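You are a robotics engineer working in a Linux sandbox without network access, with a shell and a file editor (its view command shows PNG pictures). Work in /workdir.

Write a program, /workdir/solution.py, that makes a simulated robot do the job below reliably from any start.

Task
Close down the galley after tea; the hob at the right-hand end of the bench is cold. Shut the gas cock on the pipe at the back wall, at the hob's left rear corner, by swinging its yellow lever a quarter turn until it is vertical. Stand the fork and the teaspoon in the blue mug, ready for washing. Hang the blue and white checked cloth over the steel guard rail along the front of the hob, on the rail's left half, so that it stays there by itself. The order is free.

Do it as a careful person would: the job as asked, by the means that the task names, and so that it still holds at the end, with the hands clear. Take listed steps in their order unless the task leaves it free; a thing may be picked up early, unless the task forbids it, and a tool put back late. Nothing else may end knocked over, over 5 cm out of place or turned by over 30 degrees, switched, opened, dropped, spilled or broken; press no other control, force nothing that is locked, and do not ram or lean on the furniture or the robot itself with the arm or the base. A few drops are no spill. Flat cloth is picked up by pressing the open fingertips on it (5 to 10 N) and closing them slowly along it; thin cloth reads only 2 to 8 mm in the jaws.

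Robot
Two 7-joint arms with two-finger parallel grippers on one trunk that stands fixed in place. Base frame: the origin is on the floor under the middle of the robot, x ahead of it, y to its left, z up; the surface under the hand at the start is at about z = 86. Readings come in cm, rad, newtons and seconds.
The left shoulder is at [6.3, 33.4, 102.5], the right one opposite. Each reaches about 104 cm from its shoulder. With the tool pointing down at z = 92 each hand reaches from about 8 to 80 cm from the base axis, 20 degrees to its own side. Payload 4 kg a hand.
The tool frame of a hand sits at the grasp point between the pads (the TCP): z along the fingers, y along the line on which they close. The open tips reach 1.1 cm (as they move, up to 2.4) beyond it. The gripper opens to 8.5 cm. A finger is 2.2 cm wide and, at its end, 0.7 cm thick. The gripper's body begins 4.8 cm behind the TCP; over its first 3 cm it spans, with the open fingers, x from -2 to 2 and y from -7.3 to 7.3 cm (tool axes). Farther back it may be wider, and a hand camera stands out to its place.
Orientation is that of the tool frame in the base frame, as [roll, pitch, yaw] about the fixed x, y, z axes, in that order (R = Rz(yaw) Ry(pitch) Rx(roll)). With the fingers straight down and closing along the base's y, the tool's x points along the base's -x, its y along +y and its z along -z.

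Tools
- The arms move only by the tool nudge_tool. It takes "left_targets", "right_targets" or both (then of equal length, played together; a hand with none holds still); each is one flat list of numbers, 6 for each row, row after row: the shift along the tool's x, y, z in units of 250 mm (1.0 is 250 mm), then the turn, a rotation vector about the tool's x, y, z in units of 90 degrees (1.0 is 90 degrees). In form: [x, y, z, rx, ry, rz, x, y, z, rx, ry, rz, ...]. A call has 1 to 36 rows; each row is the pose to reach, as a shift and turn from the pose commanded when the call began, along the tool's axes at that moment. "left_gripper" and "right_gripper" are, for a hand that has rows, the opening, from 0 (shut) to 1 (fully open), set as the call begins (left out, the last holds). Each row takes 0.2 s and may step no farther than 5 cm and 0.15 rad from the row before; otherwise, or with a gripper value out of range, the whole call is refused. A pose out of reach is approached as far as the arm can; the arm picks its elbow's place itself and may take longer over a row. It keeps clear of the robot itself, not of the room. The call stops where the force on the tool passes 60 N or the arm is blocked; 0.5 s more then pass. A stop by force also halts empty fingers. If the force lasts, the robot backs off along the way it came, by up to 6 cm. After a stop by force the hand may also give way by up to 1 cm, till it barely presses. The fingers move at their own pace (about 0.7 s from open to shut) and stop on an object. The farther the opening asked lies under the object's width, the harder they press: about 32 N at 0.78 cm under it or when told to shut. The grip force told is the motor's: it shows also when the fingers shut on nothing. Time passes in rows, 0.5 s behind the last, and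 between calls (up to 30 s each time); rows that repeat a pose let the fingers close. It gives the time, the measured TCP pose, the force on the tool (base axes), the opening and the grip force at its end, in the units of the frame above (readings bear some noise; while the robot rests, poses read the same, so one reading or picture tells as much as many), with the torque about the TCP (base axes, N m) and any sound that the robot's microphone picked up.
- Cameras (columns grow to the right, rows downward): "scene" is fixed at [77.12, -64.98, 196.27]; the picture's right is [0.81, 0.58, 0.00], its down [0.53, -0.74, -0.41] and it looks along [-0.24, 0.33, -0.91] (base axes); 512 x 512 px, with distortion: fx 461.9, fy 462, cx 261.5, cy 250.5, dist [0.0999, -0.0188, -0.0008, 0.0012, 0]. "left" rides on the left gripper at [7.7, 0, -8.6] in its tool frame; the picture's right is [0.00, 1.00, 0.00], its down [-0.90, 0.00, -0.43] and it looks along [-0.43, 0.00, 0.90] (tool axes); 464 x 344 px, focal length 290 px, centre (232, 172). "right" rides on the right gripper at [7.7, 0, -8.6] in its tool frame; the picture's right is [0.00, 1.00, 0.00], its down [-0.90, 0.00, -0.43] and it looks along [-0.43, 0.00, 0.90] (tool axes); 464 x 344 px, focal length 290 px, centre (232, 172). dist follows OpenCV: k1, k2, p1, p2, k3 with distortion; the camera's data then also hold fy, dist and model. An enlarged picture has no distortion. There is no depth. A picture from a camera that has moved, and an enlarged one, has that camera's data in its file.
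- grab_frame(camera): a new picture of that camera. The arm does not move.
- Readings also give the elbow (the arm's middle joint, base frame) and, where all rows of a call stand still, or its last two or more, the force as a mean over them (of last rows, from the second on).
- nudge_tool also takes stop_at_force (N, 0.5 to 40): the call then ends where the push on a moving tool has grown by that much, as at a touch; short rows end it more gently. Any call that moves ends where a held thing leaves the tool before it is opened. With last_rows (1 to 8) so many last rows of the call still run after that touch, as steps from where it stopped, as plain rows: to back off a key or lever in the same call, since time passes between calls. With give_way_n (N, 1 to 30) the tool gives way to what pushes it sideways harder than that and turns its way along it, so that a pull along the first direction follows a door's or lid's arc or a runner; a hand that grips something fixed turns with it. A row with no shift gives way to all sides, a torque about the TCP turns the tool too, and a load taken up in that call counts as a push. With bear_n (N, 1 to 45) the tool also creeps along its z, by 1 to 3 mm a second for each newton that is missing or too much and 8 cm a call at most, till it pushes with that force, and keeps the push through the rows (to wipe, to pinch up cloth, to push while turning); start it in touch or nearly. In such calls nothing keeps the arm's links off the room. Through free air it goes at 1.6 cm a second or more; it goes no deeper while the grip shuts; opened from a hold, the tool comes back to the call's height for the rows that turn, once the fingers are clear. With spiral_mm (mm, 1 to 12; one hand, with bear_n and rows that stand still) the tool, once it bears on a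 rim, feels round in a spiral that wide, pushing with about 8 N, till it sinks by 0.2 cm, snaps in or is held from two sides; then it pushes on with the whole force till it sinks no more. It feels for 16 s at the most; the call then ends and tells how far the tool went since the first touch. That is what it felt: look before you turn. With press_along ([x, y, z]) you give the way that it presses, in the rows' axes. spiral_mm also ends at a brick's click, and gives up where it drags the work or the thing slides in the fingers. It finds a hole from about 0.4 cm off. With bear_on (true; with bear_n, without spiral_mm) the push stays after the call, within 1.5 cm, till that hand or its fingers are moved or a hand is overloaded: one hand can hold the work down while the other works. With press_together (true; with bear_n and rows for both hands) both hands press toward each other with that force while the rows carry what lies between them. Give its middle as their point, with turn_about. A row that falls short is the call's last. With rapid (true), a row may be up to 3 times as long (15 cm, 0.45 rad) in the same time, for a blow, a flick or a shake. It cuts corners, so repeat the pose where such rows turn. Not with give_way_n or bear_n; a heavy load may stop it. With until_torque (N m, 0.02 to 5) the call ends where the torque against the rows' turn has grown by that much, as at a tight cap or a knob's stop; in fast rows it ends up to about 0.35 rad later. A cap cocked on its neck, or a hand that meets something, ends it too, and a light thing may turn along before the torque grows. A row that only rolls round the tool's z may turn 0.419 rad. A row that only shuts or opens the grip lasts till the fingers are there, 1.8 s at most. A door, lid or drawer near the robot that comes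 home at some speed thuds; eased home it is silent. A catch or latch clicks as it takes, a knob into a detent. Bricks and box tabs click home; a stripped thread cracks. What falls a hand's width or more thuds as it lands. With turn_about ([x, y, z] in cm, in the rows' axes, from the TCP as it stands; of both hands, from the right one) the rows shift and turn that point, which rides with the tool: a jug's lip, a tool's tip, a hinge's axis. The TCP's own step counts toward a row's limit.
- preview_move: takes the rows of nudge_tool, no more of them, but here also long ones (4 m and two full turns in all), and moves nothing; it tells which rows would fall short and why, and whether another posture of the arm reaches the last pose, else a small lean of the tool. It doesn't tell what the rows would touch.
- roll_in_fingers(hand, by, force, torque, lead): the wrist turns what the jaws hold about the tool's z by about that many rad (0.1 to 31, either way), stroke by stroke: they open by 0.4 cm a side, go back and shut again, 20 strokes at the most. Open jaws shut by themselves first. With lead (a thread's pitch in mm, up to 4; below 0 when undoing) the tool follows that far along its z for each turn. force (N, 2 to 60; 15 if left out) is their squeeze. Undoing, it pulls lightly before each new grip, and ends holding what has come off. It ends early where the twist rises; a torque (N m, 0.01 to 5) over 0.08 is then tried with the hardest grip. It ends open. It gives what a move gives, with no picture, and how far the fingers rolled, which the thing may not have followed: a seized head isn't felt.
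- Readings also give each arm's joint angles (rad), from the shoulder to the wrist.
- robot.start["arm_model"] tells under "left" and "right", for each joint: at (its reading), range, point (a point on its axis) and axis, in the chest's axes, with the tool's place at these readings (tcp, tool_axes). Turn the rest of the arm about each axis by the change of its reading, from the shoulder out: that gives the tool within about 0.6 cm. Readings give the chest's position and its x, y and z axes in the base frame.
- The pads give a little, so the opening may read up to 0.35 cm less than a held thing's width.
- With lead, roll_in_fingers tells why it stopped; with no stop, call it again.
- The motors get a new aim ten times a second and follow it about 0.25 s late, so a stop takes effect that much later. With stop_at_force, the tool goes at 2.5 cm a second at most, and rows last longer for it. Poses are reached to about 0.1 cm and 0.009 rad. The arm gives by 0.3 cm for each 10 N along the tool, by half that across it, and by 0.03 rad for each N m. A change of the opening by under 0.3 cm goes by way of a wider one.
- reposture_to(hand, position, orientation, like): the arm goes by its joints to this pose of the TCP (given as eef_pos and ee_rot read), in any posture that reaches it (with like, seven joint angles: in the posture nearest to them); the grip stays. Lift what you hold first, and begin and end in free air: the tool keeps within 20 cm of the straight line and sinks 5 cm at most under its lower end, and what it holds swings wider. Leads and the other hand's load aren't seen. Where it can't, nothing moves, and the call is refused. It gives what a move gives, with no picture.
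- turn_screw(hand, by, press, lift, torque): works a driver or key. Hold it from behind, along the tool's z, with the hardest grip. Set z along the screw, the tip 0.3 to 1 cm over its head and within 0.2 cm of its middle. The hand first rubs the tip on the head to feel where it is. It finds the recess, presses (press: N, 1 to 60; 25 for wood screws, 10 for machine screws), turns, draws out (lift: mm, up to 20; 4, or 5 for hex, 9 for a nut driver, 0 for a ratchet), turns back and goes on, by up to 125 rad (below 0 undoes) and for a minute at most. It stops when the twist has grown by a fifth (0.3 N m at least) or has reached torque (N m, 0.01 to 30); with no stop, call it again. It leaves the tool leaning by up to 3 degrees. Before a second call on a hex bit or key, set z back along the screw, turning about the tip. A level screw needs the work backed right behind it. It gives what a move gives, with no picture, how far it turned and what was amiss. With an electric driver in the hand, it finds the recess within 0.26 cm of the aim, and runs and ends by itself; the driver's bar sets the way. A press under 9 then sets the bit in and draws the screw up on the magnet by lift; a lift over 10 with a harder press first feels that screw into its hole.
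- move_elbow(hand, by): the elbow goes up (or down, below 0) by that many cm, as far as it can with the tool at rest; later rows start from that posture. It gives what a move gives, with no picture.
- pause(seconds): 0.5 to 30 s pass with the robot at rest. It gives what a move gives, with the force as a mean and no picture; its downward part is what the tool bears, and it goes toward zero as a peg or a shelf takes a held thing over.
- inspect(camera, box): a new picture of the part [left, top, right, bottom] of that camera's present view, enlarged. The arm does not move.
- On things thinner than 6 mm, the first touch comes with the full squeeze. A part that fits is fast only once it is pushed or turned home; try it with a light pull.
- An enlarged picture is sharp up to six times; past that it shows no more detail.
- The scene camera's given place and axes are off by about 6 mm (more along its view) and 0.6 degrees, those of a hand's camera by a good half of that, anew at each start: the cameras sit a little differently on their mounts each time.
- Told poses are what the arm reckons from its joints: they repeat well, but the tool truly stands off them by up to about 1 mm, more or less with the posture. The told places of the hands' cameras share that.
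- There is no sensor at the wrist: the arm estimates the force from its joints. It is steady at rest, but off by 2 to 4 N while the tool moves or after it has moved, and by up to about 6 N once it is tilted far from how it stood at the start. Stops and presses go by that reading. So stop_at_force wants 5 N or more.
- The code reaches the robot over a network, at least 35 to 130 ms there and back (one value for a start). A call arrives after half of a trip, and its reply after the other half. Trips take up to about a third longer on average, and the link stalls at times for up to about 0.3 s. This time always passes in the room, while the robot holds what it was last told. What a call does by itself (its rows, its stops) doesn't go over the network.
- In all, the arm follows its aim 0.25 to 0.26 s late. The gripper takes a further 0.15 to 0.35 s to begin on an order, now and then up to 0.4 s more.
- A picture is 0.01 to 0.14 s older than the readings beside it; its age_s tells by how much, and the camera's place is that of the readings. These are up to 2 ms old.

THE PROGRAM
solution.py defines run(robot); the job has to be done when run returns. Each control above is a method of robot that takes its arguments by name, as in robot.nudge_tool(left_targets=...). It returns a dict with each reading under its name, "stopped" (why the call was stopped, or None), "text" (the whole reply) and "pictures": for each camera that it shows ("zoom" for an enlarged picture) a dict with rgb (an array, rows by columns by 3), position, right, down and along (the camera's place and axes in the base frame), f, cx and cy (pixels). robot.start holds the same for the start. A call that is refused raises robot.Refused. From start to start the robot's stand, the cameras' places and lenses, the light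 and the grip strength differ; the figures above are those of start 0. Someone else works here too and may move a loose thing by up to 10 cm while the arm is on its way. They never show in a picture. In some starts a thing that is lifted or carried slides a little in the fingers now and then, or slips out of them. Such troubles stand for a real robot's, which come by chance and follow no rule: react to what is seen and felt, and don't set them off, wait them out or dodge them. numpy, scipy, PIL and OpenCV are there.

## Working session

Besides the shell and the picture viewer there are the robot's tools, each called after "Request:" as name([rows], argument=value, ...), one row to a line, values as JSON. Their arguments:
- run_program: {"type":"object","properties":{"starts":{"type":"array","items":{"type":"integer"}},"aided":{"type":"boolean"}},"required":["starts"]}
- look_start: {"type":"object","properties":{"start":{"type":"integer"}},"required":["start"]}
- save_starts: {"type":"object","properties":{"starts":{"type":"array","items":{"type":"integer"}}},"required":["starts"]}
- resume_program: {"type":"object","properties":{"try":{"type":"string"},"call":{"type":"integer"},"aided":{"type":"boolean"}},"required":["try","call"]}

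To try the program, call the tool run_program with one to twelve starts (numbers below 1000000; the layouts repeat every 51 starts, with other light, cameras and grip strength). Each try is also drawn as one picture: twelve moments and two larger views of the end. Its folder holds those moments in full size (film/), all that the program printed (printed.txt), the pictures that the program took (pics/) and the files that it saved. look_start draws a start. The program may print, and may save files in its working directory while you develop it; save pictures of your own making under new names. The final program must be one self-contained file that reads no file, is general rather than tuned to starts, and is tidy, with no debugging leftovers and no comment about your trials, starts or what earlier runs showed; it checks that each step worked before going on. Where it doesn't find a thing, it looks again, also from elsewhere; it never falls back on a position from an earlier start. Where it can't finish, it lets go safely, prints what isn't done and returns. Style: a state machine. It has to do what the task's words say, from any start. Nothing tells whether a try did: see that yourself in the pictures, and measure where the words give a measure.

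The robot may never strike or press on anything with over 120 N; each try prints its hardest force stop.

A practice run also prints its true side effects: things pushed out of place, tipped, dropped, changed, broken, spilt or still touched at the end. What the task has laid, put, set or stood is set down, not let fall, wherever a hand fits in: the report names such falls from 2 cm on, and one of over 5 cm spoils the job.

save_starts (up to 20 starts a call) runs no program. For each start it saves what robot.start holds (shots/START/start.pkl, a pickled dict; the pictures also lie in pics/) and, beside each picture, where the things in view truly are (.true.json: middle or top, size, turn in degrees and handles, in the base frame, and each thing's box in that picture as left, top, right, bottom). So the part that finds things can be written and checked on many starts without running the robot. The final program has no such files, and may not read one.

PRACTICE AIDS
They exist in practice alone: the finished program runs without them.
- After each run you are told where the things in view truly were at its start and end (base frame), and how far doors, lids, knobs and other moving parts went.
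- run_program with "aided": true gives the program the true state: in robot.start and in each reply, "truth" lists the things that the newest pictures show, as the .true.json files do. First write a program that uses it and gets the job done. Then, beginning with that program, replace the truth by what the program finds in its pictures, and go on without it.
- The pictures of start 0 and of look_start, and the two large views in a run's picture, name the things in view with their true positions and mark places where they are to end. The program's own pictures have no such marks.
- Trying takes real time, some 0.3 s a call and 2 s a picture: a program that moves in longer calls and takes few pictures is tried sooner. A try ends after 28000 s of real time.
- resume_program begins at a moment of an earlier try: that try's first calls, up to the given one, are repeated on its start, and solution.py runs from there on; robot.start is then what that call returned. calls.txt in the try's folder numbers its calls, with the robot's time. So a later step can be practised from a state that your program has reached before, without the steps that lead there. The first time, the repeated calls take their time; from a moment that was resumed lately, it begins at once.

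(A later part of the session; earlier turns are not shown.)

```bash
sed -n 860,1376p /workdir/solution.py
```

```text
        change = 3 * (self.tries[self.chore] - 1) % 9
        places = ((18, 20, 0, 15), (-9, -4, 90, 20), (-5, 20, 0, 15), (24, 18, 0, 40),
                  (-8, -20, 90, 20), (-9, 14, 90, 20), (12, 32, 0, 15), (8, 8, 0, 5), (30, 10, 20, 30))
        poses = [(self.rail.place(depth + change / 3, left - change, 30), self.facing(azimuth, lift)) for depth, left, azimuth, lift in places]
        if self.chore in self.last_seen:
            poses.sort(key=lambda pose: np.linalg.norm(pose[0] + 22 * pose[1][:, 2] - self.last_seen[self.chore]))
        self.right.grip(1.0)
        for pose in poses:
            self.right.travel(*pose)
            yield self.right.look()

    def touch_bench(self):
        """Lowers the fingertips onto the bench, or onto cloth that lies on it."""
        ahead = self.right.rotation[:, 2]
        for _ in range(2):
            self.right.shift((BENCH + 1.0 - self.right.position[2]) / ahead[2] * ahead, step=0.4, touch=7)
            if self.right.position[2] < BENCH + FINGER + 1.5:
                return
        raise Hindered("something is in the way of the fingers")

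    def come_near(self, position, rotation, opening):
        """Brings the hand down along its fingers, to 4 cm short of the pose."""
        self.right.travel(position - 17 * rotation[:, 2], rotation)
        self.right.move(position - 11 * rotation[:, 2], step=1.5, grip=opening)
        if self.right.move(position - 4 * rotation[:, 2], step=1, touch=10):
            raise Hindered("something is in the way of the hand")

    def take_hold(self, widest):
        """Tells whether the shut fingers have something of the expected width between them."""
        self.right.holding = 0.1 < self.right.opening < widest
        self.way_back = [(self.right.position, self.right.rotation)]
        return self.right.holding

    def carry(self, *poses, **options):
        self.way_back = list(poses[::-1]) + self.way_back
        self.right.follow(poses, **options)

    def rest_left(self):
        self.left.travel(*camera_pose(self.rail.place(20, 60, 40), self.rail.place(42, 18, 4)))

    def again(self, state):
        """Repeats a step, while tries are left."""
        self.tries[self.chore] += 1
        return state if self.tries[self.chore] < TRIES else self.recover

    # ------------------------------------------------------------ general states

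    def survey(self):
        """Finds the guard rail, from which the rest of the galley is laid out."""
        self.left.travel(np.array([45, 28, BENCH + 32]), aim(0, 20))
        rounds = (((36, -28, 30, 12), (40, -42, 26, 5), (40, -68, 27, 5), (46, -68, 29, -3), (48, -44, 29, -5)),
                  ((38, -16, 33, 10), (38, -40, 33, 10), (36, -70, 32, 10), (44, -68, 31, 2), (46, -28, 33, 0)),
                  ((52, -14, 32, 5), (52, -40, 32, 5), (46, -66, 31, 5), (32, -66, 34, 12), (32, -34, 34, 12)))
        for places in rounds:
            views = []
            for x, y, height, lift in places:
                self.right.travel(np.array([x, y, BENCH + height]), aim(0, lift))
                views.append(self.right.look())
            self.rail = find_rail(views)
            if self.rail:
                return self.choose
        print("The hob's guard rail was not found.")
        return self.finish

    def choose(self):
        self.backdrop = None
        for chore, state in ((COCK, self.find_cock), (FORK, self.find_piece), (SPOON, self.find_piece), (CLOTH, self.find_cloth)):
            if chore not in self.done and self.tries[chore] < TRIES:
                self.chore = chore
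                self.tries[chore] += 1
                return state
        return self.finish

    def not_found(self):
        """A search from all places in vain uses up several tries."""
        self.tries[self.chore] += 4
        return self.choose

    def recover(self):
        """Backs the hand off to free air after a trouble."""
        if self.right.holding:
            return self.put_down
        with suppress(*self.troubles):
            self.right.shift(-5 * self.right.rotation[:, 2], step=1.5)
        with suppress(*self.troubles):
            self.right.move(at_height(self.right.position, max(self.right.position[2] - BENCH, 24)), step=3)
        if self.rail is None:
            self.tries[COCK] += 4
            return self.survey if self.tries[COCK] < TRIES else self.finish
        return self.check_piece if self.backdrop else self.choose

    def put_down(self):
        """Sets what the hand holds back where it was taken from."""
        self.backdrop = None
        with suppress(*self.troubles):
            self.right.follow(self.way_back[:-1], step=3)
        with suppress(*self.troubles):
            self.right.move(at_height(self.right.position, FINGER), step=0.5, touch=7)
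        with suppress(*self.troubles):
            self.right.release(0.4)
        return self.recover

    def finish(self):
        with suppress(*self.troubles):
            self.right.move(at_height(self.right.position, max(self.right.position[2] - BENCH, 32)))
        for chore in self.tries:
            print(("Done: " if chore in self.done else "Not done: ") + chore)

    # ------------------------------------------------------------ gas cock

    def find_cock(self):
        """Looks for the lever on the wall behind the hob's left side."""
        views = []
        for place in ((28, 7, 28), (28, -3, 28), (27, 14, 26), (30, 2, 23), (27, -6, 32), (28, 10, 33)):
            self.right.travel(self.rail.place(*place), self.facing(0, 92))
            views.append(self.right.look())
            lever = find_lever(*views[-2:]) if len(views) > 1 else None
            if lever:
                break
        else:
            return self.not_found
        self.right.grip(0.0)
        self.lever = self.examine_lever(lever.hub if self.pivot is None else self.pivot)
        if self.lever is None or self.lever_is_vertical():
            return self.leave_cock
        if self.pivot is None:
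            self.pivot = self.lever.hub + self.lever.along
            self.outward = self.rail.leftward * np.sign(self.lever.along @ self.rail.leftward)
        return self.swing_lever

    def examine_lever(self, pivot):
        views = []
        for back, left, rise in ((16, 5, 1), (14.5, -4, -2)):
            self.right.move(pivot - back * self.rail.inward + left * self.rail.leftward + rise * UP, self.facing(-8, 90))
            views.append(self.right.look())
        return find_lever(*views)

    def lever_angle(self):
        """Degrees from level, in the plane of the wall."""
        return math.degrees(math.atan2(abs(self.lever.along[2]), abs(self.lever.along @ self.rail.leftward)))

    def lever_is_vertical(self):
        return self.lever_angle() > 86

    def swing_lever(self):
        """Pushes the lever round its pivot with the side of the shut fingers, until its stop is felt."""
        def beside(degrees, gap):
            cos, sin = math.cos(math.radians(degrees)), math.sin(math.radians(degrees))
            along, onward = cos * self.outward + sin * self.swing, cos * self.swing - sin * self.outward
            aside = self.lever.width / 2 + 1.1 * cos + 0.7 * sin + gap
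            return self.pivot + (self.lever.length - 2.5) * along - aside * onward - 0.8 * self.rail.inward

        start = self.lever_angle() * np.sign((self.lever.middle - self.pivot) @ self.swing)
        self.right.move(beside(start, 0.9) - 6 * self.rail.inward)
        if self.right.move(beside(start, 0.9), step=0.5, touch=9):
            raise Hindered("the fingers met something on the way to the lever")
        arc = [beside(degrees, 0) for degrees in np.arange(start, 86, 8)] + [beside(90, gap) for gap in np.arange(0.3, -1.3, -0.25)]
        stopped = self.right.follow([(point, self.right.rotation) for point in arc], step=0.5, touch=9)
        stuck = stopped and np.linalg.norm(self.right.position - beside(start, 0)) < 1.0
        self.right.shift(1.2 * unit(beside(start if stuck else 80, 1) - beside(start if stuck else 80, 0)))
        self.right.shift(-8 * self.rail.inward)
        if stuck and abs(start) < 10:
            self.swing = -self.swing
        self.lever = self.examine_lever(self.pivot)
        return self.leave_cock

    def leave_cock(self):
        if self.lever and self.lever_is_vertical():
            self.done.add(COCK)
        self.right.move(self.rail.place(26, 8, 28))
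        return self.choose

    # ------------------------------------------------------------ cutlery

    def staging(self):
        """Where the right hand waits, short of the mug."""
        return self.rail.place(17, 16.5, 18), self.facing(50, 20)

    def watch_mug(self):
        """Looks at the mug from the side with the left hand's camera."""
        place = self.mug.foot - 18 * self.rail.inward + 24 * self.rail.leftward + 38 * UP
        self.left.travel(*camera_pose(place, self.mug.foot + 12 * UP))
        return self.left.look()

    def locate_mug(self):
        views = []
        for place in ((10, 44, 40), (30, 50, 42), (20, 38, 38), (2, 34, 40), (34, 42, 38)):
            self.left.travel(*camera_pose(self.rail.place(*place), self.rail.place(42, 18, 4)))
            views.append(self.left.look())
            self.mug = find_mug(views[-3:]) if len(views) > 1 else None
            if self.mug:
                self.mug = find_mug(views[-2:] + [self.watch_mug()]) or self.mug
                break
        return self.mug

    def pick_out(self, view):
        """The wanted piece, if the view shows it lying on the bench; a handle's end may be lost against the bench's front edge."""
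        shortest, usual, longest = LENGTHS[self.chore]
        mug = view.on_level(view.project(self.mug.rim), BENCH)
        for piece in find_cutlery(view, self.rail, usual):
            lost = 2.0 if self.rail.depth_and_left(piece.end)[0] < FRONT_EDGE + 2.5 else 0.0
            if shortest - lost < piece.length < longest and np.linalg.norm(piece.middle - mug) > 6:
                return piece.lengthened(usual)
        return None

    def find_piece(self):
        if self.mug is None:
            self.right.travel(*self.staging())
            if not self.locate_mug():
                return self.not_found
        self.rest_left()
        for view in self.bench_views():
            self.piece = self.pick_out(view)
            if self.piece:
                return self.hover_over_piece
        return self.not_found

    def grasp_pose(self, roll):
        """The fingertips on the bench astride the handle, the camera toward its end, the hand rolled by so many degrees."""
        rotation = aim(self.piece.degrees + 180, 0, roll)
        return at_height(self.piece.at(STUB), 0) - FINGER * rotation[:, 2], rotation

    def hover_pose(self):
        """Over the piece and clear of the rail's line of sight, or slanting toward it where that is out of reach."""
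        spot = self.piece.at(STUB)
        away, gap = self.rail.way_out(spot)
        pose = at_height(spot + max(7 - gap, 0) * away, 22), aim(self.piece.degrees + 180)
        if self.right.reaches(*pose):
            return pose
        rotation = self.facing(15, 35)
        return at_height(self.piece.middle, 0) + 4 * rotation[:, 0] - 25 * rotation[:, 2], rotation

    def hover_over_piece(self):
        """Looks again from above, until the piece lies where it was expected."""
        for _ in range(4):
            self.last_seen[self.chore] = self.piece.middle
            self.right.travel(*self.hover_pose())
            expected, self.piece = self.piece, self.pick_out(self.right.look()) or self.piece
            if np.linalg.norm(self.piece.end - expected.end) < 2 and self.piece.along @ expected.along > 0.99:
                return self.choose_grasp
        return self.choose

    def choose_grasp(self):
        """Takes the most upright grasp that the hand has room and reach for; failing that, the piece is shifted first."""
        for self.roll in (0, 4, -4, 8, -8):
            if self.has_room(*self.grasp_pose(self.roll), 0.4, 0.4 if abs(self.roll) > 4 else 0.8):
                return self.grasp_piece
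        return self.slide_piece if self.rail.depth_and_left(self.piece.middle)[0] > 24 else self.draw_piece

    def slide_piece(self):
        """Rests the shut fingertips on a piece that lies far back or by the mug, and slides it out to the open bench."""
        spots = np.roll(self.piece.at(np.array([0.82, 0.5, 0.25]) * self.piece.length), -self.slides, axis=0)
        rotations = [self.facing(azimuth, lift) for azimuth in (0, 25, -25, 50, -50, -80) for lift in (12, 24, 36, 46)]
        poses = ((at_height(spot, 0.4) - rotation @ (-1.1, 0, FINGER), rotation) for spot in spots for rotation in rotations)
        position, rotation = next((pose for pose in poses if self.has_room(*pose, 0.0, 0.5)), (None, None))
        if position is None:
            return self.draw_piece
        self.slides += 1
        self.come_near(position + 1.5 * UP, rotation, 0.0)
        self.right.move(position + 1.5 * UP, step=0.5, touch=7)
        self.right.move(position - 1.5 * UP, step=0.4, touch=7)
        self.last_seen[self.chore] = self.rail.place(24.5, 15, 0)
        way = (self.last_seen[self.chore] - self.piece.middle) * (1, 1, 0)
        poses = [(self.right.position + part, rotation) for part in (0.4 * (way @ self.rail.inward) * self.rail.inward, way)]
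        self.right.follow(poses, step=1.2, bear_n=7, press_along=(-UP @ rotation).tolist())
        self.right.shift(15 * UP, step=2)
        return self.choose

    def draw_piece(self):
        """Reaches behind a piece that lies too near the rail for a grasp, and draws it out along the bench."""
        away, _ = self.rail.way_out(self.piece.at(STUB))
        slant = self.piece.along @ away
        spot = at_height(self.piece.at(np.clip(0.55 - 0.8 * slant, 0.25, 0.6) * self.piece.length), 0)
        behind, end = 1.2 + 1.5 * abs(slant), max(5.7 - self.rail.way_out(spot)[1], 1.0)

        def hooking(way, lift, roll):
            rotation = aim(heading(-away), lift, roll)
            return spot + way * away - rotation @ (-1.1, 0, FINGER), rotation

        lean = next(((lift, roll) for lift in range(8, 37, 4) for roll in (0, 20, -20, 35, -35)
                     if self.has_room(*hooking(-behind, lift, roll), 0.0, 0.3)), None)
        if lean is None:
            return self.not_found
        self.come_near(*hooking(-behind, *lean), 0.0)
        self.touch_bench()
        rise = self.right.position[2] - hooking(-behind, *lean)[0][2] + 0.2
        poses = [hooking(way, lift, lean[1]) for way, lift in np.linspace((-behind, lean[0]), (end, 6), 5)]
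        self.right.follow([(position + rise * UP, rotation) for position, rotation in poses], step=0.5, turn=0.04, touch=12)
        self.right.shift(4 * UP - 0.8 * away, step=1)
        self.right.shift(14 * UP, grip=1.0)
        self.piece.end = self.piece.end + end * away
        return self.again(self.hover_over_piece)

    def grasp_piece(self):
        """Comes down on the handle, watching that it stays put, and shuts the fingers along the bench, or just clear of cloth.

        Where one finger lands early, as on the bench's raised edge, the hand narrows and comes down again.
        """
        self.come_near(*self.grasp_pose(self.roll), 0.4)
        view = self.right.look()
        self.piece = retrace_handle(view, self.rail, self.piece)
        if self.piece is None:
            return self.recover
        position, rotation = self.grasp_pose(self.roll)
        checks = [dot for dot in find_checks(view, 0.3) if math.dist(dot[:2], position[:2]) < 6 and math.dist(dot, self.mug.foot) > 12]
        self.right.move(position - 3 * rotation[:, 2], rotation)
        self.touch_bench()
        if retrace_handle(self.right.look(), self.rail, self.piece) is None:
            return self.recover
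        if self.right.position[2] > position[2] + 0.35:
            self.right.shift(0.5 * UP)
            self.right.grip(0.2)
            self.touch_bench()
        if checks:
            self.right.shift(self.cloth_gap * UP)
        self.right.grip(0.0)
        if not self.take_hold(widest=1.8):
            self.cloth_gap -= 0.1 * bool(checks)
            self.right.grip(0.4)
            return self.recover
        self.carry((self.right.position - 4 * rotation[:, 2], rotation), step=1)
        if checks and not checks_stay(checks, self.right.look()):
            self.cloth_gap += 0.15
            return self.put_down
        return self.carry_piece

    def carry_piece(self):
        """Carries the piece low over the bench and round the hob, so that a slip neither loses it in there nor over the edge."""
        position, rotation = self.right.position, self.right.rotation
        depth, left = self.rail.depth_and_left(position)
        lacking = 3 - self.rail.depth_and_left(self.piece.at(np.array([0, self.piece.length])))[1].min()
        if lacking > 0 and depth < 0:
            position = self.rail.place(-7, left, 6.5)
            rotation = self.facing(math.copysign(90, rotation[:, 0] @ self.rail.leftward), 0)
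            self.carry((position, rotation), step=2, turn=0.08)
        position = at_height(position + max(lacking, 0) * self.rail.leftward, 7)
        inland = position + max(6 - depth, 0) * self.rail.inward
        self.carry((position, rotation), (inland, rotation), (at_height(inland, 13), rotation), step=2.5)
        if np.linalg.norm(turn_between(rotation, self.staging()[1])) > 1.6:
            self.carry((at_height(self.staging()[0], 22), rotation), step=3)
            self.right.travel(self.right.position, self.staging()[1])
        self.carry(self.staging(), step=3, turn=0.08)
        self.droop, self.stub = DROOP, STUB
        return self.aim_piece

    def tip_pose(self, height):
        """The pose that holds the piece head down and leaning away, with its tip at that height.

        The tip passes the rim near the mug's axis and then draws back, so that the handle clears the far side.
        """
        reach, pivot = self.piece.length - self.stub, math.radians(self.droop - DROOP)
        tip = np.array([-reach * math.cos(pivot), 0, 0.9 + reach * math.sin(pivot)])
        rotation = self.facing(self.lean, float(np.clip(52 - self.droop, 30, 66)))
        back = np.interp(height, (4.0, self.mug.rim[2] - BENCH - 0.5), (2.1, 0.7))
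        return self.mug.foot - back * unit(rotation[:, 2] * (1, 1, 0)) + height * UP - rotation @ tip, rotation

    def seat(self, view):
        """How the piece sits in the fingers, seen from the side: its droop and its stub."""
        position, rotation = self.right.measured
        seen = held_handle(self.backdrop, view, position + 2 * rotation[:, 2], rotation, self.stub, self.piece.length)
        return seen or (self.droop, self.stub)

    def mug_moved(self, view):
        """Takes the mug's place from the view; gives how far it is from where it was, or None if it is not seen."""
        mug = find_mug([view], self.mug)
        if mug is None:
            return None
        way, self.mug = np.linalg.norm(mug.rim - self.mug.rim), mug
        return way

    def aim_piece(self):
        """Brings the tip over the mug, once that is at rest, and sees from the side how the piece sits in the fingers."""
        self.right.move(*self.staging(), step=3, turn=0.08)
        self.backdrop = self.watch_mug()
        way = self.mug_moved(self.backdrop)
        if way is None and not self.locate_mug():
            return self.put_down
        if way is None or way > 1.5:
            return self.again(self.aim_piece)
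        over = self.mug.rim[2] - BENCH + 3.7
        for self.lean in LEANS:
            if all(self.right.reaches(*self.tip_pose(height)) for height in (over, 1.3)):
                break
        self.right.move(*self.tip_pose(over), step=4, turn=0.1)
        view = self.left.look()
        way = self.mug_moved(view)
        if way is None:
            return self.again(self.aim_piece)
        self.droop, self.stub = self.seat(view)
        if way > 0.8 or self.droop < -20 or self.piece.length - self.stub < 6:
            self.tries[self.chore] += 2
            self.right.shift(4 * UP)
            return self.put_down
        return self.stand_piece

    def stand_piece(self):
        """Lowers the head into the mug and, unless it caught on the rim, to the floor; then lets the handle down onto the rim."""
        rim = self.mug.rim[2] - BENCH
        self.right.follow([self.tip_pose(height) for height in (rim + 2, rim - 0.5, 4.5)], step=1.4, turn=0.08)
        view = self.left.look()
        mug = find_mug([view], self.mug) or self.mug
        if np.linalg.norm(mug.rim - self.mug.rim) > 2.5 or self.seat(view)[0] < self.droop - 9:
            self.right.shift(rim * UP, step=2)
            return self.again(self.aim_piece)
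        self.right.move(*self.tip_pose(max(0.8 * (10.4 - self.piece.length + self.stub), 1.3)), step=0.4, touch=7)
        self.right.release(0.25)
        self.right.shift(-6 * self.right.rotation[:, 2], step=1.5)
        self.right.shift(6 * UP)
        return self.check_piece

    def check_piece(self):
        """The piece stands if a new handle leans on the rim and it is not on the bench; a slip calls for more proof."""
        backdrop, self.backdrop = self.backdrop, None
        plainly, looks = (0.12, None) if self.right.opening < 0.1 else (0.07, 1)
        self.right.move(*self.staging())
        if self.mug and new_handle(backdrop, self.left.look(), self.mug) > plainly:
            self.last_seen[self.chore] = self.mug.foot
            self.rest_left()
            if not any(map(self.pick_out, itertools.islice(self.bench_views(), looks))):
                self.done.add(self.chore)
        return self.choose

    # ------------------------------------------------------------ cloth

    def find_cloth(self):
        self.rest_left()
        if CLOTH not in self.last_seen:
            self.last_seen[CLOTH] = self.rail.place(0, 20, 0)
        dots = next((dots for dots in (find_checks(view, 0.4) for view in self.bench_views()) if len(dots) >= 6), None)
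        if dots is None:
            return self.not_found
        for _ in range(3):
            self.last_seen[CLOTH] = middle = dots.mean(0)
            self.right.travel(at_height(middle + self.rail.inward, 25), self.facing(0, 8))
            dots = find_checks(self.right.look(), 0.4)
            if len(dots) < 6:
                break
            if np.linalg.norm(dots.mean(0) - middle) < 2.5:
                return self.choose_pinch(dots)
        return self.choose

    def choose_pinch(self, dots):
        """Picks the middle of an edge, by preference the far one, where the hand has room."""
        centre, size, degrees = cv2.minAreaRect(dots[:, :2].astype(np.float32))
        options = []
        for quarter in range(4):
            edge = level(degrees + 90 * quarter)
            spot = at_height(centre, 0) + size[quarter % 2] / 2 * edge
            nearest = dots[np.argmin(np.linalg.norm(dots - spot, axis=1))]
            spot = (spot if np.linalg.norm(nearest - spot) < 2.5 else nearest) - edge
            for azimuth in (heading(edge if edge @ self.rail.inward > 0 else -edge), heading(self.rail.inward)):
                pose = at_height(spot, FINGER), aim(azimuth)
                if self.has_room(*pose, 0.7, 0.5) and not self.rail.encloses(spot):
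                    options.append((edge @ self.rail.inward, pose, edge))
        if not options:
            return self.not_found
        _, self.pinch, self.edge = max(options, key=lambda option: option[0])
        return self.pinch_cloth

    def pinch_cloth(self):
        self.come_near(*self.pinch, 0.7)
        offsets = (find_checks(self.right.look(), 0.4) - self.pinch[0]) * (1, 1, 0)
        if not len(offsets) or np.linalg.norm(offsets, axis=1).min() > 3 or (offsets @ self.edge).max() > 3.5:
            return self.recover
        self.touch_bench()
        for opening in (0.5, 0.3, 0.1, 0.0):
            self.right.grip(opening, bear_n=7)
        if not self.take_hold(widest=2.5):
            self.right.grip(0.7)
            return self.recover
        return self.carry_cloth

    def carry_cloth(self):
        """Lifts the cloth, takes it round the rail's corner to the middle of its left half, and sees how it hangs."""
        position, rotation = self.right.position, self.facing(0, 0)
        depth, left = self.rail.depth_and_left(position)
        self.carry((position + 10 * UP - 3 * self.edge, self.right.rotation), step=2)
        if left > 5 or depth > 0:
            self.carry((self.rail.place(0, max(left - 4, 12), 26), rotation), (self.rail.place(-5.8, 10, 26), rotation), step=2)
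        self.carry((at_height(self.rail.at(0.24) - 5.8 * self.rail.inward, 26), rotation), step=2)
        self.last_seen[CLOTH] = self.right.position
        for place in ((20, 48, 34), (12, 40, 32), (6, 44, 36)):
            self.left.travel(*camera_pose(self.rail.place(*place), at_height(self.rail.at(0.24), 14)))
            self.hang = hanging_length(self.left.look(), self.right.position - FINGER * UP)
            if self.hang and self.right.position[2] - FINGER - self.hang > BENCH + 1.5:
                return self.drape_cloth
            if self.hang:
                self.right.shift(6 * UP, step=2)
        return self.put_down

    def drape_cloth(self):
        """Draws the cloth over the rail until its weight is shared between both sides, and lets it down."""
        top, inward, radius = self.rail.at(0.24) + 0.5 * UP, self.rail.inward, 0.445 * self.hang
        arc = [top + radius * (math.sin(angle) * inward + math.cos(angle) * UP) + FINGER * UP for angle in np.radians(range(0, 91, 15))]
        self.right.follow([(point, self.right.rotation) for point in [arc[0] - 4.3 * inward - 0.8 * UP] + arc], step=1)
        down = [top + max(0.72 * radius, 4) * inward - 0.5 * UP, top + 4 * inward - 1.5 * UP]
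        self.right.follow([(point, self.right.rotation) for point in down], step=0.5, touch=10)
        self.right.release(0.4)
        self.right.shift(18 * UP + inward, step=1.5)
        return self.check_cloth

    def check_cloth(self):
        self.right.grip(1.0)
        for depth, lift in ((1, 12), (8, -3)):
            views = []
            for left in (3, -3):
                self.right.move(at_height(self.rail.at(0.24) + depth * self.rail.inward + left * self.rail.leftward, 27), self.facing(0, lift))
                views.append(self.right.look())
            share = cloth_over_rail(views, self.rail)
            if share and 0.05 < share < 0.42:
                self.done.add(CLOTH)
                break
        return self.choose


def run(robot):
    Job(robot).work()
```

```bash
cd /workdir; python3 -m pyflakes solution.py 2>&1 | head; python3 - <<'E'
import ast,re,collections
src=open('/workdir/solution.py').read()
t=ast.parse(src)
names=[n.name for n in ast.walk(t) if isinstance(n,(ast.FunctionDef,ast.ClassDef))]
consts=[x.id for n in t.body if isinstance(n,ast.Assign) for x in n.targets if isinstance(x,ast.Name)]
for n in names+consts:
    if len(re.findall(r'\b'+n+r'\b',src))<2: print('unused',n)
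print(max(len(l) for l in src.splitlines()))
print([l for l in src.splitlines() if re.search(r'open\(|truth|pickle|imwrite|start \d|trial|debug',l)])
E
md5sum solution.py dev/solution_v2.py
```

```text
python3.13: No module named pyflakes
144
[]
efb7f09dc61bbf7a6c19d6c6ce089280  solution.py
efb7f09dc61bbf7a6c19d6c6ce089280  dev/solution_v2.py
```

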